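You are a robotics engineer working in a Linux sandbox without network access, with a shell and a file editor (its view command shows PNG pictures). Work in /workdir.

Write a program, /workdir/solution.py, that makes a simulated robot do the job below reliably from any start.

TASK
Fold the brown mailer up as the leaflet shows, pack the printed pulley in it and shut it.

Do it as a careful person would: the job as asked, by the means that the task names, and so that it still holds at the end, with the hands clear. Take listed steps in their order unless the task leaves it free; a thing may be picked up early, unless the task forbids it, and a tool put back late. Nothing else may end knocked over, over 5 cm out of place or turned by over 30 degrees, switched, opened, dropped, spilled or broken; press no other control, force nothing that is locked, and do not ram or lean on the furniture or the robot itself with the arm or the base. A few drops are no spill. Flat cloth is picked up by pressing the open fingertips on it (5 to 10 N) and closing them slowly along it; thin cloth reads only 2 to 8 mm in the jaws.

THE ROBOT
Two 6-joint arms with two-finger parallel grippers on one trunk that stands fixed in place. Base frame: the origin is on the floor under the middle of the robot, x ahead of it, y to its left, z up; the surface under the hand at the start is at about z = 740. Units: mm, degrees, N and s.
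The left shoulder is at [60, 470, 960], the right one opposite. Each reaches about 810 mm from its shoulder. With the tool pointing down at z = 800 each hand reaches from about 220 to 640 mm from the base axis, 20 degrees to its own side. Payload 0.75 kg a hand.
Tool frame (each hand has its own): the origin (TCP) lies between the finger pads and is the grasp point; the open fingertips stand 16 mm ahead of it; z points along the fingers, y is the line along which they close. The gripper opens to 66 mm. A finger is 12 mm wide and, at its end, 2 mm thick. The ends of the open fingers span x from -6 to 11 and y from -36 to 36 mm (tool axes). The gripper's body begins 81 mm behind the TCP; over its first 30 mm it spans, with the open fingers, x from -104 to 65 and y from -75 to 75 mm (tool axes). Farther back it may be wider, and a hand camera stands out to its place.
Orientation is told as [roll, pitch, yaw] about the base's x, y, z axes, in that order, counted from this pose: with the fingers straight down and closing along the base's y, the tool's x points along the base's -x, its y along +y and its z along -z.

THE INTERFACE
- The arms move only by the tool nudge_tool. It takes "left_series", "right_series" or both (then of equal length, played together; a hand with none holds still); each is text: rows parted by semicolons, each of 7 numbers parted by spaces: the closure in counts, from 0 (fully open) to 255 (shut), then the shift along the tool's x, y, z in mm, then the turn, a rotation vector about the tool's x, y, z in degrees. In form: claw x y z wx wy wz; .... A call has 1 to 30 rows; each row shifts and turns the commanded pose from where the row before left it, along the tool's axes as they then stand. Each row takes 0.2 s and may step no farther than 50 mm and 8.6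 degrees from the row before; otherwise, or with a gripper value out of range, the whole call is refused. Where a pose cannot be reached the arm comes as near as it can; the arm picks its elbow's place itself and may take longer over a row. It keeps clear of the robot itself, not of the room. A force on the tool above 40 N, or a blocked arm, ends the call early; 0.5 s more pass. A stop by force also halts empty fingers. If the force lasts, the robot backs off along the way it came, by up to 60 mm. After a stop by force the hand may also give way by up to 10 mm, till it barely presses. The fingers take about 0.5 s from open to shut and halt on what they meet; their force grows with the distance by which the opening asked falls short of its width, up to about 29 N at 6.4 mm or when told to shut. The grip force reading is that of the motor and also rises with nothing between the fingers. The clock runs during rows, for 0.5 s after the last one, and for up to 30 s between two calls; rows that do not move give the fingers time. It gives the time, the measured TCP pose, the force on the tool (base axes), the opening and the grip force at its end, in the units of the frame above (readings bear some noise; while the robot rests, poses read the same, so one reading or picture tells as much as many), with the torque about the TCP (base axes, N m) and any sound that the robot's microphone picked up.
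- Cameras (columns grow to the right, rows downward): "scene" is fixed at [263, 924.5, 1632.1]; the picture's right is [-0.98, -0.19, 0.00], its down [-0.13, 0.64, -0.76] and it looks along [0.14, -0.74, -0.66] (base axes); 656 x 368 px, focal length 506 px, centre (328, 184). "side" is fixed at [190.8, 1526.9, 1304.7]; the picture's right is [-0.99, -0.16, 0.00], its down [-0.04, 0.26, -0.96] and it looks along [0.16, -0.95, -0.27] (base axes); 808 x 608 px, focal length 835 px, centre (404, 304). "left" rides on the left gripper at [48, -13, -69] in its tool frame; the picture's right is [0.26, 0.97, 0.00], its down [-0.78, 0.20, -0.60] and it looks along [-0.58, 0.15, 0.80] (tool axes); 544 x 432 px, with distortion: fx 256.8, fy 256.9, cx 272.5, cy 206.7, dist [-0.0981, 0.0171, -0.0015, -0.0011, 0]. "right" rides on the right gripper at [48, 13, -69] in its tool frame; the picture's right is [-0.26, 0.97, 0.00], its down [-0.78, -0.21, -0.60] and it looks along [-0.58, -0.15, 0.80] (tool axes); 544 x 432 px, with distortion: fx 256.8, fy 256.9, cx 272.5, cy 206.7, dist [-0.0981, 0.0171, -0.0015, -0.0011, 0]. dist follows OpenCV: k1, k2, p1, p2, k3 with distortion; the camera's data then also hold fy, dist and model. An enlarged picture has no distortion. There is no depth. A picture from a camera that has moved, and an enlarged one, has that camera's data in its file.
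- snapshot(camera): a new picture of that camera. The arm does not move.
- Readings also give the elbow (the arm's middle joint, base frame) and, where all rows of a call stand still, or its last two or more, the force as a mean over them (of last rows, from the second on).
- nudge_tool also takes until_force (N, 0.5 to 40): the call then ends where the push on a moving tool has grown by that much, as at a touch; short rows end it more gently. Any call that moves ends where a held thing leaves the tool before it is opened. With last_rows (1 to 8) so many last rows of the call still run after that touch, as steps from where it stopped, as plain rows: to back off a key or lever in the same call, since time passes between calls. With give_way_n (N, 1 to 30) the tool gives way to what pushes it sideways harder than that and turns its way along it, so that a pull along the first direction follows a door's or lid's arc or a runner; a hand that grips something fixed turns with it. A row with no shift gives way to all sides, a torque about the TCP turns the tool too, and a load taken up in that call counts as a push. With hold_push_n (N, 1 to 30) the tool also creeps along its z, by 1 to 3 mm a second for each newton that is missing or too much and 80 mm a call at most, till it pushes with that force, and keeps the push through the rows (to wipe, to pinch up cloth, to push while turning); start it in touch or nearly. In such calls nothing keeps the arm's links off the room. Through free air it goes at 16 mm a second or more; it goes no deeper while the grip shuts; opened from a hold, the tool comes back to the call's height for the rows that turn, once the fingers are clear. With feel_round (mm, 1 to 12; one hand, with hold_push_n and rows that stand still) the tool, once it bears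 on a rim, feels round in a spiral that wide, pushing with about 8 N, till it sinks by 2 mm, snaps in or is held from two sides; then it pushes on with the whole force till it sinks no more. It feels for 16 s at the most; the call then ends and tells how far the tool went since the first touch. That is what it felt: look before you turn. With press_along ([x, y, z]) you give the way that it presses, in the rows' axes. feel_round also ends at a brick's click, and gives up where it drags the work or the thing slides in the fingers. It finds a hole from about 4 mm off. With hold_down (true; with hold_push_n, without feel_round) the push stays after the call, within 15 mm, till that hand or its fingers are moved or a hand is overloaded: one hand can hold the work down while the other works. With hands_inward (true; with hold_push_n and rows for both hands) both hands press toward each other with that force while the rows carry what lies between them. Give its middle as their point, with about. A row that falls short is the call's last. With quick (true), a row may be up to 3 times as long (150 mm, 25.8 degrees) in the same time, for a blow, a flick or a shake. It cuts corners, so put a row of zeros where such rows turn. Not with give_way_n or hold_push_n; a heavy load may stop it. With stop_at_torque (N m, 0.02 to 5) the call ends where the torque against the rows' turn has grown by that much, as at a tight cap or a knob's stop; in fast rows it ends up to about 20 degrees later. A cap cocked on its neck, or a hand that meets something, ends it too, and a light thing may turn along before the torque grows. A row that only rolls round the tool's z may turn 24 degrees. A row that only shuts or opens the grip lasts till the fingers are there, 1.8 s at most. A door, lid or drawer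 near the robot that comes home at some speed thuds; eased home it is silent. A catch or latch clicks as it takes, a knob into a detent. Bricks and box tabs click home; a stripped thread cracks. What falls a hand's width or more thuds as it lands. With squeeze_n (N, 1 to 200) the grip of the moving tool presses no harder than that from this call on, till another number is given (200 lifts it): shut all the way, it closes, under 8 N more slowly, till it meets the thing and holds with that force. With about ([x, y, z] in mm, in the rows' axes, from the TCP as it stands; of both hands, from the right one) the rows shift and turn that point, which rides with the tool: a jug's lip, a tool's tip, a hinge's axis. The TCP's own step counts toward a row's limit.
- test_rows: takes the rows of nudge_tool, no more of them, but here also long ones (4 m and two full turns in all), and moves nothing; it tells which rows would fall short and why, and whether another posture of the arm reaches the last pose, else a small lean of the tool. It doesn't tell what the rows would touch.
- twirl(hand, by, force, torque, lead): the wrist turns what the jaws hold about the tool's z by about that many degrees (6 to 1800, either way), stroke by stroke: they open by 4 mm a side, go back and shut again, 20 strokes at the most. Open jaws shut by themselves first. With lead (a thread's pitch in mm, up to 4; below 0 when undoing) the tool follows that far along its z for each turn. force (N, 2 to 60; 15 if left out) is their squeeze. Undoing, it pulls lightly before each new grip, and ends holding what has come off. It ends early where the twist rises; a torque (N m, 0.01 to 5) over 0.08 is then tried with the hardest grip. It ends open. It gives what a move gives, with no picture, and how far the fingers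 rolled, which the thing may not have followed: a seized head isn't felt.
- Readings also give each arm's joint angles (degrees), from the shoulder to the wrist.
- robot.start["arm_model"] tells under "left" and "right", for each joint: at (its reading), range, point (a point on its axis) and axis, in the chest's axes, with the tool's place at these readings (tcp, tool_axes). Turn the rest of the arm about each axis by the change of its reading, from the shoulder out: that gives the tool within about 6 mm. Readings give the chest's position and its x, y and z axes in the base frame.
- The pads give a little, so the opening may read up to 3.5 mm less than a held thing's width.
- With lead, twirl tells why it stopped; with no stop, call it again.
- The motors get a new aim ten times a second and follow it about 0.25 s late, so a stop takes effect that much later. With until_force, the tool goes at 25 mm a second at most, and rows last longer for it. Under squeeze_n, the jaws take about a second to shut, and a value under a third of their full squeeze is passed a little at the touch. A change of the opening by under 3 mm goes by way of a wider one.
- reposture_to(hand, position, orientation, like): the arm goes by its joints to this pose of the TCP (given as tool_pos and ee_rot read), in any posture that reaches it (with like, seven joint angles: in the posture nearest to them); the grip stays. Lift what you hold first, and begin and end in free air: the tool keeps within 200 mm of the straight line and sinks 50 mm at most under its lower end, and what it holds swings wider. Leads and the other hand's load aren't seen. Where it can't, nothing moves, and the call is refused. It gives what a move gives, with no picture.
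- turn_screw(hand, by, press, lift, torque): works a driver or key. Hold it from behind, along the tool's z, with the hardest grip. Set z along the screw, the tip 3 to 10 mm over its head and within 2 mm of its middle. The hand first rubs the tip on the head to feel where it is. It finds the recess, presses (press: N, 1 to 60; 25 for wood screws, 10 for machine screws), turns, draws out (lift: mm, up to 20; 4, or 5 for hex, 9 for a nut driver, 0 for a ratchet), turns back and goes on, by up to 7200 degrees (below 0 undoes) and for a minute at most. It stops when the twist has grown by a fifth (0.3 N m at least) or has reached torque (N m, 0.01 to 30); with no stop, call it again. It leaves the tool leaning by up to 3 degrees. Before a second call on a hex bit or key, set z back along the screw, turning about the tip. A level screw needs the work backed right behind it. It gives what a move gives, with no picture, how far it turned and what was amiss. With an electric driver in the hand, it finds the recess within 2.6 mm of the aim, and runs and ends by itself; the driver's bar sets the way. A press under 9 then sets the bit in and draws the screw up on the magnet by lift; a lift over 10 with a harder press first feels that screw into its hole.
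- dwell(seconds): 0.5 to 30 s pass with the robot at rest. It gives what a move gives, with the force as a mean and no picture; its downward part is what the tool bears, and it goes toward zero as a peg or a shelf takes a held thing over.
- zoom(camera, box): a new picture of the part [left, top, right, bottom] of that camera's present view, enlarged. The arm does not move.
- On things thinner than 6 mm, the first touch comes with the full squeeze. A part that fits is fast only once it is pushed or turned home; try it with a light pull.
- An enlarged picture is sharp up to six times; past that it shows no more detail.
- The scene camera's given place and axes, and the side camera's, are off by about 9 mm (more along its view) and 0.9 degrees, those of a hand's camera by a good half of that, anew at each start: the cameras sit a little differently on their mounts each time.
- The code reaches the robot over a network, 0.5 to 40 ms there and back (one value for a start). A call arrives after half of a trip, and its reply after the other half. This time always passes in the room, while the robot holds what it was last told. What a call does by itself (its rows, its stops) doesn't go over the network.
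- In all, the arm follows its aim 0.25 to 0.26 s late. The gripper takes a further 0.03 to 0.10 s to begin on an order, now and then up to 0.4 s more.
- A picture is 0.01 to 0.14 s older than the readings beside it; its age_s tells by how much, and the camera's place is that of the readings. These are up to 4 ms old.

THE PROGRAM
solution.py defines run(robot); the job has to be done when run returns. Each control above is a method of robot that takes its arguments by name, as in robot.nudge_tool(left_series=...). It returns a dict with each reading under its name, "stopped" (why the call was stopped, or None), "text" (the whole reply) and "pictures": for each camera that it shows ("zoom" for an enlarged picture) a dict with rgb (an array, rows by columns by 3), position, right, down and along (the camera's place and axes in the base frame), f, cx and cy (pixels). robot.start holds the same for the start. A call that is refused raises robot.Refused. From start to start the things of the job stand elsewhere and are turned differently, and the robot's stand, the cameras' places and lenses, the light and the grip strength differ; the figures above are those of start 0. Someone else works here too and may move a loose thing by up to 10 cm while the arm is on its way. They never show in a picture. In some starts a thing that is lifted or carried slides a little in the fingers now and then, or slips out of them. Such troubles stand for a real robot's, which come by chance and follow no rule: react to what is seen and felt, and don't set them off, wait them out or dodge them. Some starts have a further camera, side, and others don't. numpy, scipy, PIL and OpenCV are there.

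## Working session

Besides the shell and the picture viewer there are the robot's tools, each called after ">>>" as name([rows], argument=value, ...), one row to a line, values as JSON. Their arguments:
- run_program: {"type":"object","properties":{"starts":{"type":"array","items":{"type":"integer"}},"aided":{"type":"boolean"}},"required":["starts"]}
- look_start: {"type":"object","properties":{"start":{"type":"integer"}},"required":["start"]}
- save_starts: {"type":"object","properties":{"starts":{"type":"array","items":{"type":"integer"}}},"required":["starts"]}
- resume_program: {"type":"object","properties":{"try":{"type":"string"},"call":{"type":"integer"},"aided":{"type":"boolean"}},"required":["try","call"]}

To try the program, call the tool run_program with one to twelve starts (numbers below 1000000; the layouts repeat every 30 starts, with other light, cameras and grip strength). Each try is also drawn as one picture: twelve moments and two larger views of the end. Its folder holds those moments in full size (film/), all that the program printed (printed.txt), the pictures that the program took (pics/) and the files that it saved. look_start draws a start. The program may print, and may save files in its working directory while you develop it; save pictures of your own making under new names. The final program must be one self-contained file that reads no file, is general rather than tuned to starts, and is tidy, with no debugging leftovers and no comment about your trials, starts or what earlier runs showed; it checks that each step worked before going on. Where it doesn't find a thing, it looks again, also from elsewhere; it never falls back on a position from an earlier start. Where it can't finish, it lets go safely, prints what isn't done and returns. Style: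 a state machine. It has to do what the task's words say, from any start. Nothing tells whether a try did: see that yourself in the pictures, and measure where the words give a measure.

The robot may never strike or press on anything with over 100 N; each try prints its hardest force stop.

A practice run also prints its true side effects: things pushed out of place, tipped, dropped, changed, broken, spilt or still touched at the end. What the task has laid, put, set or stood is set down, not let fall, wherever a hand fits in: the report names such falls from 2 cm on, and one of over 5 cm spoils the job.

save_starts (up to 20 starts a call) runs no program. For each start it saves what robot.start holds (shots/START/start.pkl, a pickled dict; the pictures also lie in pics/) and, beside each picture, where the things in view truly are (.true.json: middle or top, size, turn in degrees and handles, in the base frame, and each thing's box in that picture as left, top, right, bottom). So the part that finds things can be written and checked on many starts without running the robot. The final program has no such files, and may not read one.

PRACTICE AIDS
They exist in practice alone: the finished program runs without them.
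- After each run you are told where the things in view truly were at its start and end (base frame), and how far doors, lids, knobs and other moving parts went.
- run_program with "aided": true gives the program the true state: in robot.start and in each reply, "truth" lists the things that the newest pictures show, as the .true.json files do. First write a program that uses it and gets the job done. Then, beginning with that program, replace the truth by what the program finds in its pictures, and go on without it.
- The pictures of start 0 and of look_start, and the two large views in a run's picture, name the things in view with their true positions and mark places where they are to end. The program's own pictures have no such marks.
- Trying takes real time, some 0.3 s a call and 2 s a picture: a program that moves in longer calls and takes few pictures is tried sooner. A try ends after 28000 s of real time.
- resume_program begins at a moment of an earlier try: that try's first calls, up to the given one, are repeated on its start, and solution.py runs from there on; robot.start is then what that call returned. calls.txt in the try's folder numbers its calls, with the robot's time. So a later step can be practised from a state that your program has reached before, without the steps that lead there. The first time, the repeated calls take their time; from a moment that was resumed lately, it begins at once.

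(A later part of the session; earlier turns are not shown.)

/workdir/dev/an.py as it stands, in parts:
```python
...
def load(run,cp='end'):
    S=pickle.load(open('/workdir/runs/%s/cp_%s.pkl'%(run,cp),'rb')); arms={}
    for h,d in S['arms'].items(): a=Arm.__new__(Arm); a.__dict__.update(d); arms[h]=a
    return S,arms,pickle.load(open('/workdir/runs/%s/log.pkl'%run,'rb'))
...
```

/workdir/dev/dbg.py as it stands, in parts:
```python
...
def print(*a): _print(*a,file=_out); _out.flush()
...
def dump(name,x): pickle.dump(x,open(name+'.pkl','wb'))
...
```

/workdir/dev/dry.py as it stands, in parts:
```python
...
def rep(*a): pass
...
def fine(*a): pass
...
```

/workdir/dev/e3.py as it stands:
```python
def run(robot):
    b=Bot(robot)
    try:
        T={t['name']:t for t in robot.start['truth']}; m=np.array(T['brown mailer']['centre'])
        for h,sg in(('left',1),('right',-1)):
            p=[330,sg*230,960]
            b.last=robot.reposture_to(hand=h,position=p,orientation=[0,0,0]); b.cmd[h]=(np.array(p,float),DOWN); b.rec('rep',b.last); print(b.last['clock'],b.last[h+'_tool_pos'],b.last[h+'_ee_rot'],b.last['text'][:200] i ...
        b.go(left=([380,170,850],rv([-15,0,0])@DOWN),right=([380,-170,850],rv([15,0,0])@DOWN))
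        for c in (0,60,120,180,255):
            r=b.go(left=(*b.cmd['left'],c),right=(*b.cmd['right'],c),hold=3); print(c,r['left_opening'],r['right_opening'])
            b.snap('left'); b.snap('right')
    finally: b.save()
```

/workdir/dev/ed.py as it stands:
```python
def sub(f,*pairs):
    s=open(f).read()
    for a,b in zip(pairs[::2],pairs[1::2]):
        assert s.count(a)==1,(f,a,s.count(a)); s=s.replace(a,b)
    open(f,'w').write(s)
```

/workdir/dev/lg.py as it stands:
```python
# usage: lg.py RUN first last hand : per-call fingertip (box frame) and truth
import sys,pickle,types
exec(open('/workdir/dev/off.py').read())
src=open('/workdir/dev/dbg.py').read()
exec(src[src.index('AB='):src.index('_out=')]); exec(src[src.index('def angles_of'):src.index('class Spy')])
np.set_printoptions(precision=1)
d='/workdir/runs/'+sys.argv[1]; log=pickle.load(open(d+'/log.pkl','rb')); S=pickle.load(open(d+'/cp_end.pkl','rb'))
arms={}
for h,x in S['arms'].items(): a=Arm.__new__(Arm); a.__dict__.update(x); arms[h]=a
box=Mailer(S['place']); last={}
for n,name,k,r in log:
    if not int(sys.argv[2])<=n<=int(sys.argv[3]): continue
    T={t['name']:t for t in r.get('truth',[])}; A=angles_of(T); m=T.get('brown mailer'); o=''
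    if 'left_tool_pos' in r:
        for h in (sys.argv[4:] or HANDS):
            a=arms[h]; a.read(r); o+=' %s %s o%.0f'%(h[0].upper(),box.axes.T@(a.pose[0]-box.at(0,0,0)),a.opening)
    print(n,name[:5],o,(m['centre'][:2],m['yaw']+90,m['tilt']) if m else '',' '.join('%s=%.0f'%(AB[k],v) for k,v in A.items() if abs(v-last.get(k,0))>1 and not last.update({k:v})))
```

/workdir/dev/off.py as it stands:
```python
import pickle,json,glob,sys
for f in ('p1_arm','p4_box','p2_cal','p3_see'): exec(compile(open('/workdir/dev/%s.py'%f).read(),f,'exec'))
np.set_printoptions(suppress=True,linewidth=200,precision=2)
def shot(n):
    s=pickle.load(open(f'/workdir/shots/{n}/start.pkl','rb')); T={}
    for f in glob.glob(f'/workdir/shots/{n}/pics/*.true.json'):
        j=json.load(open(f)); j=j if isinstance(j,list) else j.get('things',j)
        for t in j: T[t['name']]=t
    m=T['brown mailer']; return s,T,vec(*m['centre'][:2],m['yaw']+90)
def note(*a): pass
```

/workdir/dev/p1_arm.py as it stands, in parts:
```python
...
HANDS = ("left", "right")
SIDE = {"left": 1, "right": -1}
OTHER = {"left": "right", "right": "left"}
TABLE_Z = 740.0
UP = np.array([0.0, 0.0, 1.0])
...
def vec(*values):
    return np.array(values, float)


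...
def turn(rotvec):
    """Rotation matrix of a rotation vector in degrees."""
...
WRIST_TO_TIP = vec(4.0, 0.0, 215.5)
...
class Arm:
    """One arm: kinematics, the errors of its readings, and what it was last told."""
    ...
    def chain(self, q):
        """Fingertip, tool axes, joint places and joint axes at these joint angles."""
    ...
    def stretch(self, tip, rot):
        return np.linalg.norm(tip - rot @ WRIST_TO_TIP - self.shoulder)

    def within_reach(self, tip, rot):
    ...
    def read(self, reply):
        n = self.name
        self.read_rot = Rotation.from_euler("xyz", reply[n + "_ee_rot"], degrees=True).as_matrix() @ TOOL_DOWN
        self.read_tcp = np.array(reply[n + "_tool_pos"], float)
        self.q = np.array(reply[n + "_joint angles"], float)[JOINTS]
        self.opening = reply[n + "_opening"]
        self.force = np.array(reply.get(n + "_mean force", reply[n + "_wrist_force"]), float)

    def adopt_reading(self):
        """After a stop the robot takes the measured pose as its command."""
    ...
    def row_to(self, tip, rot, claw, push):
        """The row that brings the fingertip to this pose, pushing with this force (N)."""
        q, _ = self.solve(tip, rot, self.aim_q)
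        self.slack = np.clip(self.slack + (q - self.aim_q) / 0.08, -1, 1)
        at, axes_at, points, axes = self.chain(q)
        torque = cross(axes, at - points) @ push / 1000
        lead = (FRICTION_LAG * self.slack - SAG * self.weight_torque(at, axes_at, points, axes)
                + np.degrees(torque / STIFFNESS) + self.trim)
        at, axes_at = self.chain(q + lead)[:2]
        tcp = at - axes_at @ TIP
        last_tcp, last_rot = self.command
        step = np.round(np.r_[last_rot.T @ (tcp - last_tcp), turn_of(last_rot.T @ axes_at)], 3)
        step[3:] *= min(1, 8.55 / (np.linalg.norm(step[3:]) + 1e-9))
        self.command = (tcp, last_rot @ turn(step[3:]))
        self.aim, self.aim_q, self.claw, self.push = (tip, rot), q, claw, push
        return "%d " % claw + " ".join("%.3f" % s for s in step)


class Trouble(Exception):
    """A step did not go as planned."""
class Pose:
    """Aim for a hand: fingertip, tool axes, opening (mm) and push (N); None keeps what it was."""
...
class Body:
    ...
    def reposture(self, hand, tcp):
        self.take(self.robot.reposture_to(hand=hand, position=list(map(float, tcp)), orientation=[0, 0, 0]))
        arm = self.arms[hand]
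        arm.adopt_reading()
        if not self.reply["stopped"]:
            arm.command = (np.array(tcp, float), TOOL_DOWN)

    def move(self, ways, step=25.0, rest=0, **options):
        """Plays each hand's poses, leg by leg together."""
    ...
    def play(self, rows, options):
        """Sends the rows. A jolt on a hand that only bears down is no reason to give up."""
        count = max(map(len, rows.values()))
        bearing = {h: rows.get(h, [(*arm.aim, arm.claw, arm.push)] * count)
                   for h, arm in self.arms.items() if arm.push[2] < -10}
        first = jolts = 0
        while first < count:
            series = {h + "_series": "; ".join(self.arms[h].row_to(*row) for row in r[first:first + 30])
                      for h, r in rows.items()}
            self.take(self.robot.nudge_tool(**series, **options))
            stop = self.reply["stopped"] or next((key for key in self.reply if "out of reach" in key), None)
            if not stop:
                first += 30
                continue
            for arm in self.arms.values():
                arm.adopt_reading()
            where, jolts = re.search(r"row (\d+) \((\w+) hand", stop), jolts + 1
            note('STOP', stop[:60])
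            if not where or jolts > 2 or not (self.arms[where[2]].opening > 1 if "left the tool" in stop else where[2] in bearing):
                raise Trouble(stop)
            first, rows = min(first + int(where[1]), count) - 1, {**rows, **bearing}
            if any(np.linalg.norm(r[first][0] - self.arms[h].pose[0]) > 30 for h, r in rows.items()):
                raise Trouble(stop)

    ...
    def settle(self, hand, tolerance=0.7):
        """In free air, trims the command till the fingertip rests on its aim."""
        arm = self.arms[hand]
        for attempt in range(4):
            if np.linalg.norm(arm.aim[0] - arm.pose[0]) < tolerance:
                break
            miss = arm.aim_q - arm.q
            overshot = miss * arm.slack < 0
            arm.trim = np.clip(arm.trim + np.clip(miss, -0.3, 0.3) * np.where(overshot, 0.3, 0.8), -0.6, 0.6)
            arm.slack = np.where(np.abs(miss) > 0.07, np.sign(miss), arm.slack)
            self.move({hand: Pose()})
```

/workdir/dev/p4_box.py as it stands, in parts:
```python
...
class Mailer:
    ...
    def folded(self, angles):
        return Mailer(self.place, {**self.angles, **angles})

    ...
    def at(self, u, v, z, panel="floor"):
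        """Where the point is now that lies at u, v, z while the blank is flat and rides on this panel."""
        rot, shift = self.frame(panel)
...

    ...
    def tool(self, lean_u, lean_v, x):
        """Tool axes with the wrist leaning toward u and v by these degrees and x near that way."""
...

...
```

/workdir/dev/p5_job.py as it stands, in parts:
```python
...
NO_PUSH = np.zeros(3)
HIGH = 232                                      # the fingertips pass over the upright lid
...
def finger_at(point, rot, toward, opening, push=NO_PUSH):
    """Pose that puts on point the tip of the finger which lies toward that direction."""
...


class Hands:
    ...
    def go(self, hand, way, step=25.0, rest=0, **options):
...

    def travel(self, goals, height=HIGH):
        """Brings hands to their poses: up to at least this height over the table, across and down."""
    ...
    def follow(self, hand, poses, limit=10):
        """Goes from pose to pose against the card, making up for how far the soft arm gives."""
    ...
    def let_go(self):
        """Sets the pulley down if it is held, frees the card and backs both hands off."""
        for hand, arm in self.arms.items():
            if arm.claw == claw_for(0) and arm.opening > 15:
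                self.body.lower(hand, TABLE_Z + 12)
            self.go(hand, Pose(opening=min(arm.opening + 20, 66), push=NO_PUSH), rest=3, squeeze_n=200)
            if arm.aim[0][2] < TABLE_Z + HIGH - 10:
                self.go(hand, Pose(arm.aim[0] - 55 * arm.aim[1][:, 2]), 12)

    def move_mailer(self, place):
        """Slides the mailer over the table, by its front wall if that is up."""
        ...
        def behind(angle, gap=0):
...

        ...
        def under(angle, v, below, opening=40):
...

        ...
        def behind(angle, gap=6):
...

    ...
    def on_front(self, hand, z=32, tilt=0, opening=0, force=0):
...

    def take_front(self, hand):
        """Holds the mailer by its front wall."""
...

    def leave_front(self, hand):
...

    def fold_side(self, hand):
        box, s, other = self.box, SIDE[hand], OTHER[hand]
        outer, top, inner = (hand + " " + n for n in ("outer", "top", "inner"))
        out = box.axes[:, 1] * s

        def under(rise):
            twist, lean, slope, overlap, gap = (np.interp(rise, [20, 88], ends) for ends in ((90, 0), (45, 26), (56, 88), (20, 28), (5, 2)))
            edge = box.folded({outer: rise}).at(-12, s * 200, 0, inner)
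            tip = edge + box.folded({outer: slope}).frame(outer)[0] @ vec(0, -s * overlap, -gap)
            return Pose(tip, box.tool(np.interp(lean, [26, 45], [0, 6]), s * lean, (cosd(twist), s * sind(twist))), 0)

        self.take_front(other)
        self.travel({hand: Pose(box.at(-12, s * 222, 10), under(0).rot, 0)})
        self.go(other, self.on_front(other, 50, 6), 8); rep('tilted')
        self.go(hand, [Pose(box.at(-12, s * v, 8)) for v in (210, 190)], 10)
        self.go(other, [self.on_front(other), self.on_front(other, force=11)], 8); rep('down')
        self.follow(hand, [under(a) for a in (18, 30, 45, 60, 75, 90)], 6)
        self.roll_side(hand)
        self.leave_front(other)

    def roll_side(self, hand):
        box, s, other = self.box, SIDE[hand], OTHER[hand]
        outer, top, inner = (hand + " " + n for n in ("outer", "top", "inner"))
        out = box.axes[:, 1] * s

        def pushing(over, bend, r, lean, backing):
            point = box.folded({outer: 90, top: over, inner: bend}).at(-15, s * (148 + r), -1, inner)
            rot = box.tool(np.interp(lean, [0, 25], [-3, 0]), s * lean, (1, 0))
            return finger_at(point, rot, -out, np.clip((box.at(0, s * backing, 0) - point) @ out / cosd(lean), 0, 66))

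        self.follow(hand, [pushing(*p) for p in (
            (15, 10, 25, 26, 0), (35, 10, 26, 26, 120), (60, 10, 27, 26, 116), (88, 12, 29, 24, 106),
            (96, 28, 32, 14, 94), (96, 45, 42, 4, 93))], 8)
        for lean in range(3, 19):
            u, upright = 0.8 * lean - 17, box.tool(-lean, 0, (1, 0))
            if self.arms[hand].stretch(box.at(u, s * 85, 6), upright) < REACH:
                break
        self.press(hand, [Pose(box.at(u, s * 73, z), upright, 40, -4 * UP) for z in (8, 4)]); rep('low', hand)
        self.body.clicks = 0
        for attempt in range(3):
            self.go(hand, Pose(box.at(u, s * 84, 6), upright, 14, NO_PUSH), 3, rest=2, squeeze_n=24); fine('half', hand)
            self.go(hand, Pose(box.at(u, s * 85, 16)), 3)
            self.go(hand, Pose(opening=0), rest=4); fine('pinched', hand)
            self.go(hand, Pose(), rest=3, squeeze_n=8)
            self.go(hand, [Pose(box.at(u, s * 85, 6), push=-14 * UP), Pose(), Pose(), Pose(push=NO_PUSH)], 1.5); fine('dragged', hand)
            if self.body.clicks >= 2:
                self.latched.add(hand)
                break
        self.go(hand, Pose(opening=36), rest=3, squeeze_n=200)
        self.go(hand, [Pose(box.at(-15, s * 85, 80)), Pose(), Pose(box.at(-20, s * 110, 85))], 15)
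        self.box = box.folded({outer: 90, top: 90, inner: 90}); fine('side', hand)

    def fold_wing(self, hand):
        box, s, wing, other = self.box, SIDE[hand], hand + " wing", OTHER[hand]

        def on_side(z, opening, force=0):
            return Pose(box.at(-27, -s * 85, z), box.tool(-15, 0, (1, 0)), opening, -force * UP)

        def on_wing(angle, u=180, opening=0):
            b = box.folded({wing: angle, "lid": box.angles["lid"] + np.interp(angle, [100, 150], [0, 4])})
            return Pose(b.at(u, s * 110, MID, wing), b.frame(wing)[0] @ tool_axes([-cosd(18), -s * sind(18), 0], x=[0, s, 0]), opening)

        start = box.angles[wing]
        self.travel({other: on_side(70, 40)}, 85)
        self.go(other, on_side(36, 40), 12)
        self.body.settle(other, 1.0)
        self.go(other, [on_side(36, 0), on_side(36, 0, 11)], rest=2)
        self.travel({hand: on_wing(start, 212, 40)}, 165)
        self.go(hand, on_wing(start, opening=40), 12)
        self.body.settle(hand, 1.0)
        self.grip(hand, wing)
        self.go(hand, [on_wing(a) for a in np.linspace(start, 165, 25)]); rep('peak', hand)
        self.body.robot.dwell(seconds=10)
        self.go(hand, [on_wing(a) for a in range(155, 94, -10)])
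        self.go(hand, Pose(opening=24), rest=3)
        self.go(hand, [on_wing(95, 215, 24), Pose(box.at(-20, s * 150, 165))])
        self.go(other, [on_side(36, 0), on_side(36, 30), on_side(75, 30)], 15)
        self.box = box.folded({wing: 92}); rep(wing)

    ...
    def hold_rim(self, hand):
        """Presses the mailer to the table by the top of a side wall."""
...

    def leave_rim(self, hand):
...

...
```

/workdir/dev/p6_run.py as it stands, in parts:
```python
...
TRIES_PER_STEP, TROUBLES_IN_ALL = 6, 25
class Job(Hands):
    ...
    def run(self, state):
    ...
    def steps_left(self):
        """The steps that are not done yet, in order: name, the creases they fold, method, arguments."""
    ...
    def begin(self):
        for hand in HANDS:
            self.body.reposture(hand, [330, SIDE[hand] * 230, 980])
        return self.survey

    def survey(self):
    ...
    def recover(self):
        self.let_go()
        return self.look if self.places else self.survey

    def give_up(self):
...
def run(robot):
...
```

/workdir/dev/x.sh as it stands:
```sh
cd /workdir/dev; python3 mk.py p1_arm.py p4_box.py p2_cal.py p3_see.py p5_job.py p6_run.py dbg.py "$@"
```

```bash
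cd /workdir; for d in runs/049* runs/050*; do awk -v d=${d#runs/} '/STEP roll/{s=$4} /^   f\[/{prev=$0} /^   low/{sub(/.*#[0-9]+ /,"",prev); sub(/lag.*\] */,"",prev); l=$0; sub(/.*#[0-9]+ ./,"",l); getline; if($0~/^  #|STOP/)getline; if($0~/^  #|STOP/)getline;if($0~/^  #|STOP/)getline; h=$0; sub(/.*#[0-9]+ /,"",h); sub(/\] \[.*/,"]",h); print d,prev,"|",l,"|",h}' $d/out.txt; done | sed -E 's/box [-0-9,]+ t[0-9]+ //g; s/ [lr][fb]e=[0-9]+//g; s/ [FB]=[0-9]+//g; s/_start//' | cut -c1-150; python3 dev/lg.py 050_start40 240 264 left | cut -c1-150 | head -30
```

```text
04915 L [-17 71 21] li=40 |  [-18 72 4] lag [3 1.5 0.2] li=49 | [-17 83 6] o 14.1 Fz 0 [89.5, 71.2, 103.5]
04915 R [-15 -73 22] ri=42 |  [-17 -74 4] lag [2.2 1.0 0.2] ri=52 | [-16 -83 6] o 14.4 Fz -1 [89.7, 70.2, 106.9]
0493 L [-15 73 21] li=43 |  [-15 75 5] lag [-0.5 -2.1 -1.3] li=51 | [-16 84 6] o 14.0 Fz 2 [89.6, 79.9, 99.2]
0493 R [-16 -72 22] ri=43 |  [-18 -72 5] lag [3 -1.2 -0.8] ri=52 | [-18 -81 5] o 15.4 Fz -0 [89.3, 71.7, 101.6]
0494 L [-20 71 20] lo=88 li=41 |  [-18 70 3] lag [3 3 0.8] li=49 | [-17 83 4] o 13.8 Fz -3 [89.7, 70.6, 106.6]
0494 R [-14 -73 21] ri=41 |  [-18 -73 3] lag [3 0.3 0.5] ri=49 | [-18 -85 4] o 14.7 Fz -3 [89.4, 71.9, 102.1]
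0496 L [-18 72 21] lo=88 lt=98 li=42 |  [-17 72 5] lag [1.7 0.5 -0.9] li=51 | [-17 83 5] o 13.8 Fz 1 [89.6, 70.7, 106.0]
0496 R [-18 -72 21] ri=42 |  [-19 -73 4] lag [4 -0.5 0.2] ri=53 | [-19 -82 4] o 14.1 Fz -2 [89.5, 70.5, 104.2]
0499 L [-16 73 20] lt=91 li=51 |  [-17 69 4] lag [2.1 4 -0.3] lt=93 li=53 | [-14 82 8] o 14.4 Fz -1 [89.8, 69.7, 108.1]
0499 R [-16 -73 22] ri=40 |  [-17 -74 2.6] lag [2.3 1.5 1.4] ri=52 | [-16 -84 3] o 13.9 Fz -4 [89.7, 70.6, 106.8]
05030 L [-14 74 21] li=48 |  [-15 71 8] lag [0.7 1.8 -4] li=53 | [-16 80 8] o 14.6 Fz -1 [89.4, 71.2, 102.7]
05030 R [-15 -71 21] ri=46 |  [-15 -74 4] lag [0.6 1.2 0.1] ri=59 | [-17 -81 5] o 14.0 Fz -4 [89.7, 70.5, 107.1]
05031 L [-16 71 20] lt=97 li=42 |  [-17 72 4] lag [2.0 1.0 0.5] li=50 | [-14 83 5] o 13.5 Fz -1 [89.8, 69.7, 108.7]
05031 R [-16 -72 22] ri=39 |  [-17 -73 2.8] lag [2.9 -0.2 1.2] ri=49 | [-18 -84 3] o 14.2 Fz -5 [89.4, 71.5, 103.0]
05035 L [-19 70 23] lo=88 lt=98 li=38 |  [-15 71 4] lag [0.9 2.2 -0.3] li=49 | [-16 83 4] o 13.9 Fz -3 [89.5, 71.3, 103.4]
05035 R [-16 -72 21] ri=42 |  [-16 -75 2.8] lag [1.1 1.6 1.2] ri=55 | [-15 -85 5] o 13.6 Fz -1 [89.6, 78.4, 100.7]
05039 L [-16 72 20] lt=97 li=42 |  [-16 72 4] lag [1.2 0.7 -0.3] lo=88 li=50 | [-16 83 4] o 14.4 Fz -2 [89.5, 70.4, 104.4]
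05039 R [-17 -72 22] ri=41 |  [-17 -74 2.8] lag [2.2 0.5 1.2] ri=51 | [-16 -83 3] o 15.1 Fz -4 [89.3, 72.3, 101.4]
05040 L [-16 72 22] li=40 |  [-17 71 3] lag [2.6 1.7 0.8] lo=88 li=48 | [-20 79 3] o 30.0 Fz -4 [88.1, 37.9, 115.0]
05042 L [-16 72 21] lo=88 li=39 |  [-17 71 2.8] lag [2.6 2.0 1.2] li=49 | [-16 83 6] o 13.7 Fz -3 [89.5, 70.7, 104.8]
05042 R [-16 -72 22] ri=39 |  [-18 -73 3] lag [2.9 -0.0 0.8] ri=50 | [-16 -83 5] o 14.1 Fz -2 [89.5, 71.0, 104.0]
05044 L [-15 75 21] li=49 |  [-16 71 7] lag [1.2 2.5 -3] li=52 | [-14 82 8] o 8.8 Fz 1 [90.0, 69.9, 110.2]
05044 R [-17 -72 21] ro=88 rt=98 ri=43 |  [-17 -73 2.6] lag [2.4 -0.5 1.4] ri=54 | [-18 -85 4] o 14.0 Fz -4 [89.8, 70.4, 107.6]
05048 L [-15 72 21] li=40 |  [-17 72 4] lag [2.8 0.6 -0.1] lo=88 li=49 | [-14 82 8] o 14.2 Fz 0 [89.6, 70.7, 105.4]
05048 R [-15 -74 21] ri=43 |  [-16 -73 3] lag [1.8 0.2 0.7] ri=53 | [-17 -83 3] o 14.2 Fz -2 [89.5, 71.2, 103.6]
0508 L [-17 71 20] li=43 |  [-18 70 5] lag [3 2.8 -0.7] li=51 | [-18 81 5] o 14.0 Fz -2 [89.5, 70.9, 104.4]
0508 R [-15 -74 21] ri=45 |  [-15 -73 4] lag [0.6 -0.3 0.1] ri=52 | [-16 -83 4] o 14.1 Fz -2 [89.5, 71.0, 104.1]
240 nudge  L [-14.8  78.6  40.5] o58 ([362.0, -17.0], -3.0, 0) F=90 B=84 lid=5 lfe=90 rfe=86 lbe=90 rbe=81 lo=90 lt=88 li=10 rt=1 lw=1
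241 nudge  L [-15.2  71.2  35.6] o41 ([362.0, -17.0], -3.0, 0) B=86 lbe=94 lt=97 li=18
242 nudge  L [-15.8  71.8  21.7] o38 ([362.0, -17.0], -3.0, 0) lbe=92 lo=89 lt=98 li=40
243 nudge  L [-17.2  71.3   3.2] o39 ([362.0, -17.0], -3.0, 0) lbe=90 li=48
244 nudge  L [-20.1  79.5   3.4] o30 ([359.0, -13.0], -2.0, 0) lo=88 lt=38 li=115
245 nudge  L [-22.3  82.8   6.7] o29 ([357.0, -9.0], -2.0, 1) lt=34 li=119 ro=1
246 nudge  L [-22.7  83.8   7.1] o29 ([357.0, -9.0], -2.0, 1) lt=31 li=122
247 nudge  L [-23.2  83.4   7.5] o29 ([357.0, -8.0], -2.0, 2) 
248 nudge  L [-22.3  82.1   3.7] o29 ([357.0, -10.0], -2.0, 0) lt=35 li=119
249 nudge  L [-20.   81.6   3.7] o29 ([359.0, -11.0], -3.0, 0) 
250 nudge  L [-22.7  83.7   6.3] o28 ([357.0, -9.0], -2.0, 1) lt=31 li=123
251 nudge  L [-23.1  84.3   7.1] o28 ([357.0, -8.0], -2.0, 2) lo=89 lt=29 li=126
252 nudge  L [-23.3  84.2   8. ] o28 ([357.0, -8.0], -2.0, 2) 
253 nudge  L [-22.1  83.2   3.7] o28 ([357.0, -10.0], -2.0, 0) lt=32 li=123
254 nudge  L [-20.7  82.9   3.7] o28 ([358.0, -10.0], -3.0, 0) 
255 nudge  L [-21.6  83.7   5.4] o28 ([358.0, -9.0], -2.0, 1) lt=29 li=125
256 nudge  L [-21.8  84.    5.9] o28 ([358.0, -9.0], -2.0, 1) lt=28 li=127
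257 nudge  L [-23.1  84.4   6.7] o28 ([357.0, -9.0], -2.0, 1) 
258 nudge  L [-22.3  83.5   3.3] o28 ([357.0, -10.0], -2.0, 0) lt=30 li=125
259 nudge  L [-19.7  82.8   3.4] o36 ([358.0, -11.0], -2.0, 0) lo=87 lt=42 li=109
260 nudge  L [-33.1 100.   73.4] o38 ([350.0, 14.0], 2.0, 28) F=92 lo=90 lt=27 li=130 ro=28
261 nudge  L [-26.5 103.8  83. ] o37 ([356.0, 21.0], 2.0, 27) F=91 rfe=81 lo=88 lt=43 li=113 ro=16 rt=4 ri=3
262 nudge  L [-21.6 108.7  83. ] o36 ([355.0, 28.0], -2.0, 24) F=87 rfe=74 lo=87 lt=48 li=101 rt=2
263 nudge  L [-52.6 169.2 230.2] o66 ([291.0, 69.0], -22.0, 85) F=84 lfe=87 lbe=83 lo=51 lt=43 li=76 ro=10 ri=1
264 nudge  L [-52.6 169.2 230.2] o66 ([291.0, 69.0], -22.0, 85) 
```

```bash
cd /workdir; python3 - <<'E'
import pickle
log={e[0]:e for e in pickle.load(open('/workdir/runs/050_start7/log.pkl','rb'))}
for n in (51,85,86,94,95,96,97,98,104,105,106):
    _,name,k,r=log[n]
    print(n,name,len(k.get('left_series','').split(';')),k.get('left_series','')[-60:],r.get('left_tool_pos'),r.get('left_wrist_force'),r.get('left_joint angles'),(r['stopped'] or '')[:50],[(a,b) for a,b in r.items() if 'reach' in a])
E
python3 dev/lg.py 050_start7 94 99 left | cut -c1-150; grep -B7 -A6 'Trouble' runs/050_start30/out.txt | cut -c1-150
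```

```text
51 nudge_tool 6 410 0.888 -0.145; 255 4.142 12.147 6.154 -1.405 0.895 -0.149 [330.9, -147.1, 753.9] [-1.3, 1.9, 11.7] [60.2, 63.4, 0.0, 53.2, 38.6, 34.8, 30.4]  []
85 nudge_tool 1  [327.6, -148.7, 756.3] [0.2, -3.5, 13.9] [60.5, 63.0, 0.0, 53.6, 39.1, 34.5, 29.9]  []
86 nudge_tool 1  [327.0, -148.4, 754.9] [-0.5, -2.8, 11.1] [60.6, 63.1, 0.0, 53.6, 39.1, 34.6, 29.9]  []
94 nudge_tool 20 .671 0.432 0.025; 255 1.393 19.394 18.760 -0.653 0.435 0.024 [387.8, -144.8, 767.4] [-5.9, 6.5, 2.9] [55.0, 67.6, 0.0, 43.9, 42.9, 38.5, 22.7]  []
95 nudge_tool 6 324 0.969 -0.205; 255 5.035 12.578 6.062 -1.319 0.978 -0.209 [387.4, -143.7, 753.2] [6.3, -8.7, 9.9] [54.9, 69.1, 0.0, 43.9, 44.9, 37.4, 20.6]  [('left hand out of reach, approached as far as the arm can', 'row 6 (row 6: joint 2 at its end (1 is at the shoulder); short by 7.0 mm and 1.0 degrees)')]
96 nudge_tool 4 0 0.000 0.000 0.000; 178 0.000 0.000 0.000 0.000 0.000 0.000 [386.4, -146.6, 760.4] [1.9, -3.1, 13.9] [55.0, 68.5, 0.0, 43.9, 45.2, 37.4, 20.5]  []
97 nudge_tool 5 073 0.006 0.002; 178 -0.275 0.309 -10.875 -0.066 0.006 0.001 [380.0, -95.9, 761.2] [4.0, -7.3, -1.0] [52.6, 59.0, 0.0, 61.5, 48.4, 36.7, 13.3]  []
98 nudge_tool 1  [380.0, -95.4, 761.1] [3.8, -6.0, -0.9] [52.6, 59.0, 0.0, 61.6, 48.4, 36.7, 13.2]  []
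104 nudge_tool 3 1 -0.427 -0.368; 255 -6.283 0.504 0.801 -0.601 -0.482 -0.376 [372.1, -47.5, 759.9] [2.7, -3.5, 1.6] [53.7, 54.6, 0.0, 63.6, 22.3, 46.3, -55.1] stopped in row 3 (left hand): the force on the too []
105 nudge_tool 4 0 0.000 0.000 0.000; 178 0.000 0.000 0.000 0.000 0.000 0.000 [371.9, -47.3, 760.1] [1.7, -1.9, 0.7] [53.7, 54.6, 0.0, 63.7, 22.3, 46.3, -55.1]  []
106 nudge_tool 5 04 0.019 -0.004; 178 0.006 0.264 -10.913 -0.005 0.018 -0.004 [374.7, -22.4, 803.4] [3.3, -6.3, -2.8] [51.8, 46.9, 0.0, 69.7, 22.1, 49.3, -55.9]  []
94 nudge  L [13.  29.6 16. ] o0 ([354.0, -167.0], -9.0, 0) F=18 rfe=10 lbe=1 lw=1
95 nudge  L [12.5 30.2  2. ] o0 ([353.0, -167.0], -9.0, 0) 
96 nudge  L [12.8 27.4  9.7] o18 ([353.0, -163.0], -9.0, 0) 
97 nudge  L [-0.5 77.5 10.6] o20 ([343.0, -114.0], -20.0, 0) 
98 nudge  L [-0.9 77.9  9.9] o20 ([343.0, -113.0], -20.0, 0) 
99 nudge  L [-78.4 165.7 203.7] o66 ([343.0, -113.0], -20.0, 0) 
   side #277 [-18 110 82] o 36.4 Fz -2 [89.5, 81.8, 97.3] [377.0, -20.0, 741.0]
LOOK #283 0.99 (377 -13 -10) lo=90 lt=99 li=88 | err [0.6 1.6 0.3] 
STEP roll the left side
   grip 1.8 #289 R [-53 -46 33] lag [-1.1 -1.1 -0.7] box 379,-20,-10 t0 lt=82 li=97
   tilted #291 L [-13 223 10] lag [0.5 -1.3 0.2] R [-53 -48 48] lag [-1.2 1.2 1.9] box 379,-19,-10 t6 
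   down #293 L [-12 189 8] lag [-0.4 0.8 0.4] R [-54 -47 32] lag [-0.2 0.1 -0.2] box 378,-21,-11 t0 
STOP stopped in row 8 (left hand): the force on the tool passed i
Trouble: stopped in row 8 (left hand): the force on the tool passed its limit at 40 N (the readings are from after the stop); the commanded pose is no
LOOK #302 0.99 (378 -14 -10) lo=90 lt=99 li=88 | err [-0.2 1.0 0.5] 
STEP roll the right side
   grip 1.8 #310 L [-54 46 32] lag [0.3 1.3 -0.2] box 378,-17,-11 t0 
   tilted #312 L [-54 48 46] lag [0.1 -0.9 4] R [-11 -224 10] lag [-1.4 1.7 -0.4] box 379,-17,-10 t6 
   down #314 L [-53 47 32] lag [-0.5 -0.2 0.2] R [-13 -192 7] lag [1.3 1.6 1.4] box 381,-15,-10 t0 ro=8 rt=5 ri=4
   f[1.2 2.2 0.6] #315 R [-13 -190 14] lag [0.8 2.4 1.5] box 381,-14,-9 t0 rt=7 ri=6
```

```bash
cd /workdir; python3 - <<'E'
import pickle
log={e[0]:e for e in pickle.load(open('/workdir/runs/050_start30/log.pkl','rb'))}
for n in (293,294,295):
    _,name,k,r=log[n]
    print(n,name,len(k.get('left_series','').split(';')),k.get('left_series','')[-100:],r.get('left_tool_pos'),r.get('left_wrist_force'),r.get('left_joint angles'),(r['stopped'] or '')[:50])
E
python3 dev/lg.py 050_start30 293 296 left | cut -c1-110; awk '/STEP roll the left/{c++} c==1' runs/050_start30/out.txt | grep -vE 'f\[|heard \[' | tail -n +5 | cut -c1-100 | head -16; for d in runs/049* runs/050*; do awk '/^   (low|half|pinched|dragged|side)/{printf "%s ", substr($1,1,1)} /#.*heard/ && !/heard:/{printf "(%d) ", gsub(/click/,"")} /STEP (shut|roll|fold the . wing)/{printf "| "} END{print ""}' $d/out.txt; done
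```

```text
293 nudge_tool 1  [406.3, 178.6, 762.4] [-3.4, 1.6, 2.2] [21.6, 40.8, 0.0, 104.8, 66.5, 51.4, -125.7] 
294 nudge_tool 14 030 -0.010; 255 -4.318 -0.284 6.881 0.035 -0.030 -0.008; 255 -4.321 -0.289 6.881 0.035 -0.030 -0.009 [416.2, 163.3, 762.0] [0.2, -0.4, 1.3] [23.0, 42.1, 0.0, 102.4, 68.5, 50.3, -122.6] stopped in row 8 (left hand): the force on the too
295 nudge_tool 4  0.000 0.000 0.000; 178 0.000 0.000 0.000 0.000 0.000 0.000; 178 0.000 0.000 0.000 0.000 0.000 0.000 [413.8, 163.0, 762.7] [-3.9, 3.5, 5.7] [23.1, 42.0, 0.0, 102.6, 68.3, 50.7, -122.5] 
293 nudge  L [ -8.6 180.2   7.6] o0 ([378.0, -21.0], -11.0, 0) F=90 B=86 lfe=90 rfe=89 lbe=89 rbe=79 lo=90 lt=
294 nudge  L [  4.1 166.7   6.8] o0 ([378.0, -21.0], -11.0, 0) 
295 nudge  L [  1.1 165.9   7.3] o19 ([378.0, -21.0], -10.0, 0) 
296 nudge  L [  4.5 207.   42.7] o20 ([378.0, -21.0], -10.0, 0) lid=3
   low #259 L [-15 71 8] lag [0.7 1.8 -4] li=53
   half #260 [-16 80 8] o 14.6 Fz -1 [89.4, 71.2, 102.7] [383.0, -17.0, 742.0]
STOP stopped in row 2 (left hand): the held thing left the tool; 
   pinched #263 [-19 81 10] o 8.6 Fz -1 [90.0, 70.5, 109.6] [379.0, -18.0, 743.0]
   dragged #265 [-19 80 9] o 8.6 Fz 9 [90.0, 71.9, 108.3] [379.0, -19.0, 741.0]
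   half #266 [-18 80 7] o 14.3 Fz 5 [89.7, 74.9, 104.1] [379.0, -19.0, 741.0]
   pinched #268 [-20 81 11] o 8.3 Fz -1 [89.7, 77.4, 102.9] [377.0, -18.0, 742.0]
   dragged #270 [-19 80 11] o 8.3 Fz 13 [89.9, 78.5, 101.9] [377.0, -19.0, 741.0]
   half #271 [-17 80 7] o 14.0 Fz 6 [89.6, 78.5, 100.6] [377.0, -19.0, 741.0]
   pinched #273 [-20 81 10] o 8.3 Fz -1 [89.7, 78.9, 101.5] [376.0, -18.0, 742.0]
   dragged #275 [-19 80 10] o 8.3 Fz 11 [89.8, 79.7, 100.7] [376.0, -18.0, 741.0]
  # 276 heard click, click
  # 276 heard: click, click
   side #277 [-18 110 82] o 36.4 Fz -2 [89.5, 81.8, 97.3] [377.0, -20.0, 741.0]
LOOK #283 0.99 (377 -13 -10) lo=90 lt=99 li=88 | err [0.6 1.6 0.3] 
d d | l h p d h p (2) d s | l h p d h p (2) d s | 
d | l h (2) p d s | l h p (2) d s | 
d d d d | l h p (2) d s | l h p (2) d s | 

d d d | l h p d h p (2) d s | l h p d h p (2) d s | 
d | l h p (2) d s | l h p (2) d s 
d d | l h p d h p d h p d (2) s | | l h p d h p d (2) h p d s | 
d d | l h p (2) d s | l h p (2) d s | 
d d | l h p d h p d h p (2) d s | l h (2) p d s | 
d | l h p (2) d s | l h p (2) d s | 
d | l h p d h p d h p d s 
d d | l h p d h p d h p (2) d s | l h p d h p (2) d s | 
d | l h p d h (2) p d s | l h p d h p (2) d s | 
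d d d | l h p d h p d (2) h p d s | l h p d h p (2) d s | 
d d d 
d d d | l h p d h p d h p (2) d s | l h p d h p (2) d s | 
```

```bash
cd /workdir/dev; python3 - <<'E'
from ed import sub
sub('p1_arm.py',
'''        return np.linalg.norm(tip - rot @ WRIST_TO_TIP - self.shoulder)
''','''        """How far the arm has to reach; below the shoulder it does not get as far."""
        wrist = tip - rot @ WRIST_TO_TIP - self.shoulder
        return np.linalg.norm(wrist) + 0.25 * max(-wrist[2], 0)
''',
'''        at, axes_at = self.chain(q + lead)[:2]''','''        at, axes_at = self.chain(np.clip(q + lead, *(self.limits + vec(0.5, -0.5)).T))[:2]''',
'''            stop = self.reply["stopped"] or next((key for key in self.reply if "out of reach" in key), None)
            if not stop:
                first += 30
                continue
''','''            stop, short = self.reply["stopped"], [key for key in self.reply if "out of reach" in key]
            if short and not stop:
                raise Trouble(short[0])
            if not stop:
                first += 30
                continue
''')
sub('p5_job.py',
'''            edge = box.folded({outer: rise}).at(-12, s * 200, 0, inner)
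''','''            edge = box.folded({outer: rise}).at(-12, s * 200, 0, outer)
''',
'''        self.take_front(other)
        self.travel({hand: Pose(box.at(-12, s * 222, 10), under(0).rot, 0)})
        self.go(other, self.on_front(other, 50, 6), 8); rep('tilted')
        self.go(hand, [Pose(box.at(-12, s * v, 8)) for v in (210, 190)], 10)
        self.go(other, [self.on_front(other), self.on_front(other, force=11)], 8); rep('down')
        self.follow(hand, [under(a) for a in (18, 30, 45, 60, 75, 90)], 6)
        self.roll_side(hand)
        self.leave_front(other)

    def roll_side(self, hand):
        box, s, other = self.box, SIDE[hand], OTHER[hand]
        outer, top, inner = (hand + " " + n for n in ("outer", "top", "inner"))
        out = box.axes[:, 1] * s

''','''        def behind(rise, gap=3):
            point = box.folded({outer: rise}).at(-15, s * 126, 0, outer)
            return finger_at(point + gap * out, box.tool(0, s * 26, (1, 0)), out, 66)

''',
'''        self.follow(hand, [pushing(*p) for p in (
            (15, 10, 25, 26, 0), (35, 10, 26, 26, 120), (60, 10, 27, 26, 116), (88, 12, 29, 24, 106),
            (96, 28, 32, 14, 94), (96, 45, 42, 4, 93))], 8)
''','''        self.take_front(other)
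        if box.angles[top] + box.angles[inner] < 50 or box.angles[outer] < 25:
            self.travel({hand: Pose(box.at(-12, s * 222, 10), under(0).rot, 0)})
            self.go(other, self.on_front(other, 50, 6), 8); rep('tilted')
            self.go(hand, [Pose(box.at(-12, s * v, 8)) for v in (210, 190)], 10)
            raising = [under(a) for a in (18, 30, 45, 60, 75, 90)]
            rolling = [(15, 10, 25, 26, 0), (35, 10, 26, 26, 120), (60, 10, 27, 26, 116)]
        else:
            self.travel({hand: behind(box.angles[outer], 25)})
            raising, rolling = [behind(a) for a in np.linspace(box.angles[outer], 88, 4)], []
        rolling += [(88, 12, 29, 24, 106), (96, 28, 32, 14, 94), (96, 45, 42, 4, 93)]
        self.go(other, [self.on_front(other), self.on_front(other, force=11)], 8); rep('down')
        self.follow(hand, raising, 6)
        self.follow(hand, [pushing(*p) for p in rolling], 8)
        self.body.clicks = 0
        pinched = self.pinch_side(hand)
        self.leave_front(other)
        if not pinched:
            raise Trouble("the %s side wall jammed" % hand)
        self.box = box.folded({outer: 90, top: 90, inner: 90})
        self.hold_rim(hand)
        self.leave_rim(hand); fine('rim', hand)
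        if self.body.clicks >= 2:
            self.latched.add(hand)

    def pinch_side(self, hand):
        """Pinches the rolled wall together and draws its tabs down into their slots."""
        box, s, arm = self.box, SIDE[hand], self.arms[hand]
''','self.arms[hand].stretch(box.at(u','arm.stretch(box.at(u',
'''        self.body.clicks = 0
        for attempt in range(3):''','''        for attempt in range(4):''',
'''fine('half', hand)
''','''fine('half', hand)
            if arm.opening > 20:
                break
''',
'''                self.latched.add(hand)
                break
        self.go(hand, Pose(opening=36), rest=3, squeeze_n=200)
''','''                break
        pinched = arm.opening <= 20
        self.go(hand, Pose(opening=36 if pinched else 66), rest=3, squeeze_n=200); fine('open', hand)
''',
'''        self.box = box.folded({outer: 90, top: 90, inner: 90}); fine('side', hand)
''','''        fine('side', hand)
        return pinched
''')
sub('p6_run.py',
'''            self.body.reposture(hand, [330, SIDE[hand] * 230, 980])
        return self.survey
''','''            self.body.reposture(hand, [330, SIDE[hand] * 230, 980])
        return self.look if self.places else self.survey
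''',
'''        self.let_go()
        return self.look if self.places else self.survey
''','''        self.let_go()
        return self.begin
''',
'''        self.let_go()
        self.travel({h: Pose(vec(*arm.aim[0][:2], TABLE_Z + HIGH), arm.aim[1]) for h, arm in self.arms.items()})
''','''        self.let_go()
''')
sub('p5_job.py','''55 * arm.aim[1][:, 2]), 12)
''','''55 * arm.aim[1][:, 2]), 12)
        self.body.move({h: Pose(vec(*arm.aim[0][:2], TABLE_Z + HIGH + 30), opening=66) for h, arm in self.arms.items()}, 15)
''')
E
python3 t.py "[(364,-20,-5)]" 0 'roll'; cd ..; for d in runs/049* runs/050*; do awk '/^   edge/{getline; printf "%s ", $1} /STEP (raise|fold the back)/{printf "| "}' $d/out.txt; echo -n " ; "; done
cat > dev/e2.py <<'E'
def exp():
    stop=lambda: None
    ch=J.choose
    def choose():
        if J.steps_left()[0][0]!='roll the left side': return None
        return ch()
    J.choose=choose
    try: J.run(choose)
    finally: del J.choose
TRIES_PER_STEP=3; TROUBLES_IN_ALL=4
_cp=cp
def cp(name=None):
    c=J.__dict__.pop('choose',None); _cp(name)
    if c: J.choose=c
E
sh dev/x.sh e2.py ../runs/050_start40/cp_220.pkl
```

```text
##### (364, -20, -5)
| 53 | 43  ; | 53 | 48  ; | 50 | 30 15 0  ;  ; | 44 | 48  ; | 41 | 28 20 0  ; | 51 | 59  ; | 29 20 0 | 27 20 52  ; | 44 | 43  ; | 41 | 41  ; | 41 | 50  ; | 42 | 52  ; | 43 | 49  ; | 45 | 43  ; | 15 8 48  ; | 54 | 43  ; resume at call 220
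```

>>> resume_program(try="050_start40", call=220, aided=true)

```text
start 40: the program ran to its end; ended at 574 s after 55 calls; force stops 0; side effects: none; picture: runs/051_start40/film.png
truly, at the start (base frame, mm): brown mailer middle [298.0, 44.0, 741.0], turned -87.0 degrees; printed pulley middle [494.0, 281.0, 756.0], turned 41.0 degrees; brown mailer inside top [302.0, 45.0, 743.0], turned -87.0 degrees; brown mailer front wall middle [218.0, 40.0, 741.0], turned to -0.0 degrees (shut 90.0, open 0.0); brown mailer right outer wall middle [305.0, -71.0, 741.0], turned to -0.0 degrees (shut 90.0, open 0.0); brown mailer right front ear middle [226.0, -69.0, 741.0], turned to -0.0 degrees (shut 90.0, open 0.0); brown mailer back wall middle [379.0, 49.0, 741.0], turned to -0.0 degrees (shut 90.0, open 0.0); brown mailer right wall top middle [307.0, -100.0, 741.0], turned to 0.0 degrees (shut 90.0, open 0.0); brown mailer right back ear middle [384.0, -59.0, 741.0], turned to 0.0 degrees (shut 90.0, open 0.0); brown mailer right inner wall middle [309.0, -130.0, 741.0], turned to 0.0 degrees (shut 90.0, open 0.0); order tray middle [494.0, 281.0, 745.0], turned 41.0 degrees; brown mailer left outer wall middle [292.0, 159.0, 741.0], turned to -0.0 degrees (shut 90.0, open 0.0); brown mailer left front ear middle [213.0, 148.0, 741.0], turned to -0.0 degrees (shut 90.0, open 0.0); brown mailer left back ear middle [371.0, 157.0, 741.0], turned to 0.0 degrees (shut 90.0, open 0.0); brown mailer lid middle [458.0, 54.0, 741.0], turned to -0.0 degrees (shut 90.0, open 0.0); brown mailer left wall top middle [290.0, 189.0, 741.0], turned to 0.0 degrees (shut 90.0, open 0.0)
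truly, at the end (base frame, mm): brown mailer middle [360.0, -19.0, 741.0], turned -93.0 degrees; printed pulley middle [494.0, 281.0, 756.0], turned 41.0 degrees; brown mailer inside top [364.0, -19.0, 743.0], turned -93.0 degrees; brown mailer left lid wing middle [421.0, 74.0, 848.0], turned to 1.3 degrees (shut 90.0, open 0.0); brown mailer right lid wing middle [411.0, -118.0, 848.0], turned to 0.7 degrees (shut 90.0, open 0.0); brown mailer tuck flap middle [415.0, -22.0, 922.0], turned to -0.0 degrees (shut 90.0, open 0.0); brown mailer left wall top middle [364.0, 66.0, 795.0], turned to 79.7 degrees (shut 90.0, open 0.0); brown mailer right front ear middle [325.0, -104.0, 767.0], turned to 85.7 degrees (shut 90.0, open 0.0); brown mailer left front ear middle [334.0, 68.0, 767.0], turned to 89.5 degrees (shut 90.0, open 0.0); brown mailer left outer wall middle [365.0, 69.0, 768.0], turned to 89.5 degrees (shut 90.0, open 0.0); brown mailer left inner wall middle [364.0, 62.0, 770.0], turned to 99.4 degrees (shut 90.0, open 0.0); brown mailer lid middle [416.0, -22.0, 847.0], turned to 4.6 degrees (shut 90.0, open 0.0); brown mailer right back ear middle [388.0, -109.0, 768.0], turned to 81.4 degrees (shut 90.0, open 0.0); brown mailer left back ear middle [397.0, 64.0, 768.0], turned to 89.4 degrees (shut 90.0, open 0.0); brown mailer right inner wall middle [351.0, -193.0, 743.0], turned to 0.8 degrees (shut 90.0, open 0.0); brown mailer right wall top middle [352.0, -164.0, 742.0], turned to 1.0 degrees (shut 90.0, open 0.0)
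truly, parts that move: brown mailer front wall turns from 90 (shut) to 0 (open) degrees: -0 at the start, -0 to 142.7 on the way, 89.2 at the end; brown mailer right outer wall turns from 90 (shut) to 0 (open) degrees: -0 at the start, -0.1 to 3.2 on the way, 0.6 at the end; brown mailer right front ear turns from 90 (shut) to 0 (open) degrees: -0 at the start, -18.2 to 149.6 on the way, 85.7 at the end; brown mailer back wall turns from 90 (shut) to 0 (open) degrees: -0 at the start, -0 to 89.2 on the way, 86.3 at the end; brown mailer right wall top turns from 90 (shut) to 0 (open) degrees: 0 at the start, -1.1 to 1 on the way, 1 at the end; brown mailer right back ear turns from 90 (shut) to 0 (open) degrees: 0 at the start, -27.8 to 142.1 on the way, 81.4 at the end; brown mailer right inner wall turns from 90 (shut) to 0 (open) degrees: 0 at the start, 0 to 1.3 on the way, 0.8 at the end; brown mailer left outer wall turns from 90 (shut) to 0 (open) degrees: -0 at the start, -1.7 to 90.5 on the way, 89.5 at the end
```

```bash
cd /workdir; awk '/low/{p=1} p' runs/051_start40/out.txt | grep -v 'heard:' | cut -c1-130 | head -50; python3 dev/lg.py 051_start40 264 272 left | cut -c1-100; for r in 050_start30 049_start4; do grep -A3 -E '^   edge' runs/$r/out.txt | grep -vE 'table|--' | cut -c1-110; done
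```

```text
   low #245 L [-16 72 3] lag [1.2 1.0 0.9] lbe=91 li=47
STOP stopped in row 6 (left hand): the held thing left the tool; 
   half #247 [-16 83 6] o 13.8 Fz -3 [89.5, 70.9, 104.2] [361.0, -17.0, 743.0]
   pinched #249 [-18 86 11] o 8.4 Fz -0 [90.0, 70.2, 109.9] [359.0, -16.0, 742.0]
   dragged #251 [-17 85 11] o 8.4 Fz 14 [90.0, 72.4, 107.8] [359.0, -17.0, 741.0]
   half #252 [-16 83 6] o 14.4 Fz 1 [89.7, 74.5, 104.5] [359.0, -17.0, 742.0]
   pinched #254 [-18 86 12] o 8.4 Fz -0 [89.8, 75.8, 104.5] [358.0, -17.0, 742.0]
  # 256 heard click, click
   dragged #256 [-18 86 11] o 8.4 Fz 14 [90.1, 79.9, 100.6] [358.0, -17.0, 741.0]
   open #257 [-15 87 5] o 36.3 Fz 3 [89.5, 79.7, 99.4] [358.0, -17.0, 741.0]
   side #258 [-22 110 82] o 36.3 Fz -3 [89.5, 79.7, 99.4] [358.0, -17.0, 741.0]
   rim #268 L [5 83 58] lag [-0.1 2.5 -2.1] box 360,-19,-3 t0 lt=80 li=99
   rim #269 [3 129 90] o 0.0 Fz -2 [89.5, 79.7, 99.4] [360.0, -19.0, 741.0]
LOOK #273 0.99 (369 -25 -3) F=90 B=87 lfe=83 rfe=85 lbe=83 rbe=86 lo=91 lt=96 li=92 | err [0.4 0.1 -0.1] 
264 nudge  L [ 5.6 87.  66.6] o0 ([358.0, -17.0], -3.0, 0) F=89 B=86 lid=5 lfe=90 rfe=86 lbe=89 lo=9
265 nudge  L [ 4.2 89.4 63.5] o0 ([358.0, -17.0], -3.0, 0) 
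266 nudge  L [ 5.2 87.1 64.4] o0 ([358.0, -17.0], -3.0, 0) 
267 nudge  L [ 3.3 87.1 66.2] o0 ([358.0, -17.0], -3.0, 0) 
268 nudge  L [ 4.4 85.2 58.1] o0 ([360.0, -19.0], -3.0, 0) 
269 nudge  L [  2.1 131.3  89.9] o0 ([360.0, -19.0], -3.0, 0) rbe=81
270 nudge  L [-56.4 172.3 231.4] o66 ([360.0, -19.0], -3.0, 0) 
271 nudge  L [-56.4 172.3 231.4] o66 ([360.0, -19.0], -3.0, 0) 
272 snaps  ([360.0, -19.0], -3.0, 0) 
   edge [-4 -2.0 2.9] #70 L [-80 103 16] lag [4 1.0 -0.1] box 371,-23,-8 t0 
   51 #78 L [-81 84 56] lag [1.5 4 -5] box 370,-23,-7 t0 lfe=53
   released #79 L [-76 100 60] lag [-0.1 -0.7 0.4] lfe=23
   grip 1.8 #82 L [-76 98 23] lag [-0.2 1.6 -1.3] lfe=55
   edge [-0.8 -2.7 4] #120 L [75 102 16] lag [0.8 1.7 -1.0] box 373,-21,-9 t0 
   59 #128 L [77 79 60] lag [-1.5 9 -7] box 373,-20,-10 t0 lbe=61
   released #129 L [77 96 59] lag [-1.3 -1.7 5] lbe=28
   grip 1.8 #132 L [80 100 28] lag [-4 -1.1 -6] lbe=55
   edge [-2.1 -1.1 -1.8] #92 L [-78 104 12] lag [2.1 0.1 0.6] 
   50 #100 L [-79 86 52] lag [2.7 4 -4] box 365,-18,-3 t0 lfe=51
   released #101 L [-73 100 61] lag [-0.4 0.0 -0.0] box 365,-17,-3 t0 lfe=22
   grip 1.9 #104 L [-76 99 23] lag [0.9 0.1 0.4] lfe=56
   edge [-2.7 -1.3 -1.3] #142 L [73 104 12] lag [2.7 0.3 1.1] box 370,-16,-6 t0 
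   30 #149 L [48 63 37] lag [25 33 0.2] lbe=7
   released #150 L [76 113 45] lag [-0.3 -0.6 1.5] 
   edge [-4 -4 -1.3] #158 L [72 101 11] lag [4 2.9 0.3] 
   15 #161 L [50 68 25] lag [22 32 -2.5] box 370,-15,-6 t0 lbe=60
   released #162 L [75 118 32] lag [1.2 -1.0 2.1] lbe=31
   edge [-16 -26 1.0] #170 L [60 79 14] lag [16 25 -2.1] lbe=42
   0 #170 L [60 79 14] lag [16 25 -2.1] 
   released #171 L [74 119 18] lag [1.9 0.0 2.8] lbe=31
   grip 1.9 #174 L [78 100 23] lag [-2.5 -0.5 -1.4] lbe=56
```

```bash
cd /workdir/dev; python3 - <<'E'
from ed import sub
sub('p5_job.py','''        self.hold_rim(hand)
        self.leave_rim(hand); fine('rim', hand)
''','''        self.press_home(hand)
''',
'''    def fold_wing(self, hand):''','''    def press_home(self, hand):
        """Presses the top of a rolled wall level."""
        box, s = self.box, SIDE[hand]
        self.travel({hand: Pose(box.at(-45, s * 110, 85), box.tool(-12, 0, (0, -s)), 0)}, 0)
        self.go(hand, Pose(box.at(-12, s * 84, 63)), 15)
        self.body.settle(hand, 1.0)
        self.go(hand, [Pose(box.at(-12, s * 84, 57)), Pose(push=-16 * UP)], 3, rest=2); fine('home', hand)
        self.go(hand, [Pose(push=NO_PUSH), Pose(box.at(-12, s * 84, 70)), Pose(box.at(-45, s * 110, 85))], 12); fine('rim', hand)

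    def fold_wing(self, hand):''')
E
python3 t.py "[(364,-20,-5),(358,-170,-5)]" 0 'roll'
cat > adv.py <<'E'
exec(open('/workdir/dev/off.py').read())
d='/workdir/runs/'+sys.argv[1]; a,b=int(sys.argv[2]),int(sys.argv[3]); S=pickle.load(open(d+'/cp_%d.pkl'%a,'rb')); log={e[0]:e for e in pickle.load(open(d+'/log.pkl','rb'))}
for h in HANDS:
    arm=Arm.__new__(Arm); arm.__dict__.update(S['arms'][h])
    for n in range(a+1,b+1):
        _,name,k,r=log[n]
        if name!='nudge_tool': continue
        for row in filter(None,k.get(h+'_series','').split(';')):
            x=vec(*row.split()); p,R=arm.command; arm.command=(p+R@x[1:4],R@turn(x[4:])); arm.claw=int(x[0])
        arm.read(r)
        if r['stopped']: arm.adopt_reading()
    c=arm.command; arm.adopt_reading(); arm.command=c; S['arms'][h]=arm.__dict__
S['n']=b; pickle.dump(S,open(d+'/cp_%d.pkl'%b,'wb'))
E
python3 adv.py 050_start40 220 244; python3 - <<'E'
s=open('/workdir/dev/e2.py').read()
s=s.replace("    stop=lambda: None\n","""    R.push=-11*UP; L.aim=(L.aim[0],J.box.tool(-3,0,(1,0))); body.clicks=0
    print('pinched',J.pinch_side('left')); J.leave_front('right'); J.doubts=['left outer','left top','left inner']
""").replace("J.run(choose)","J.run(J.recover)")
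open('/workdir/dev/e3.py','w').write(s)
E
sh x.sh e3.py ../runs/050_start40/cp_244.pkl
```

```text
##### (364, -20, -5)
##### (358, -170, -5)
resume at call 244
```

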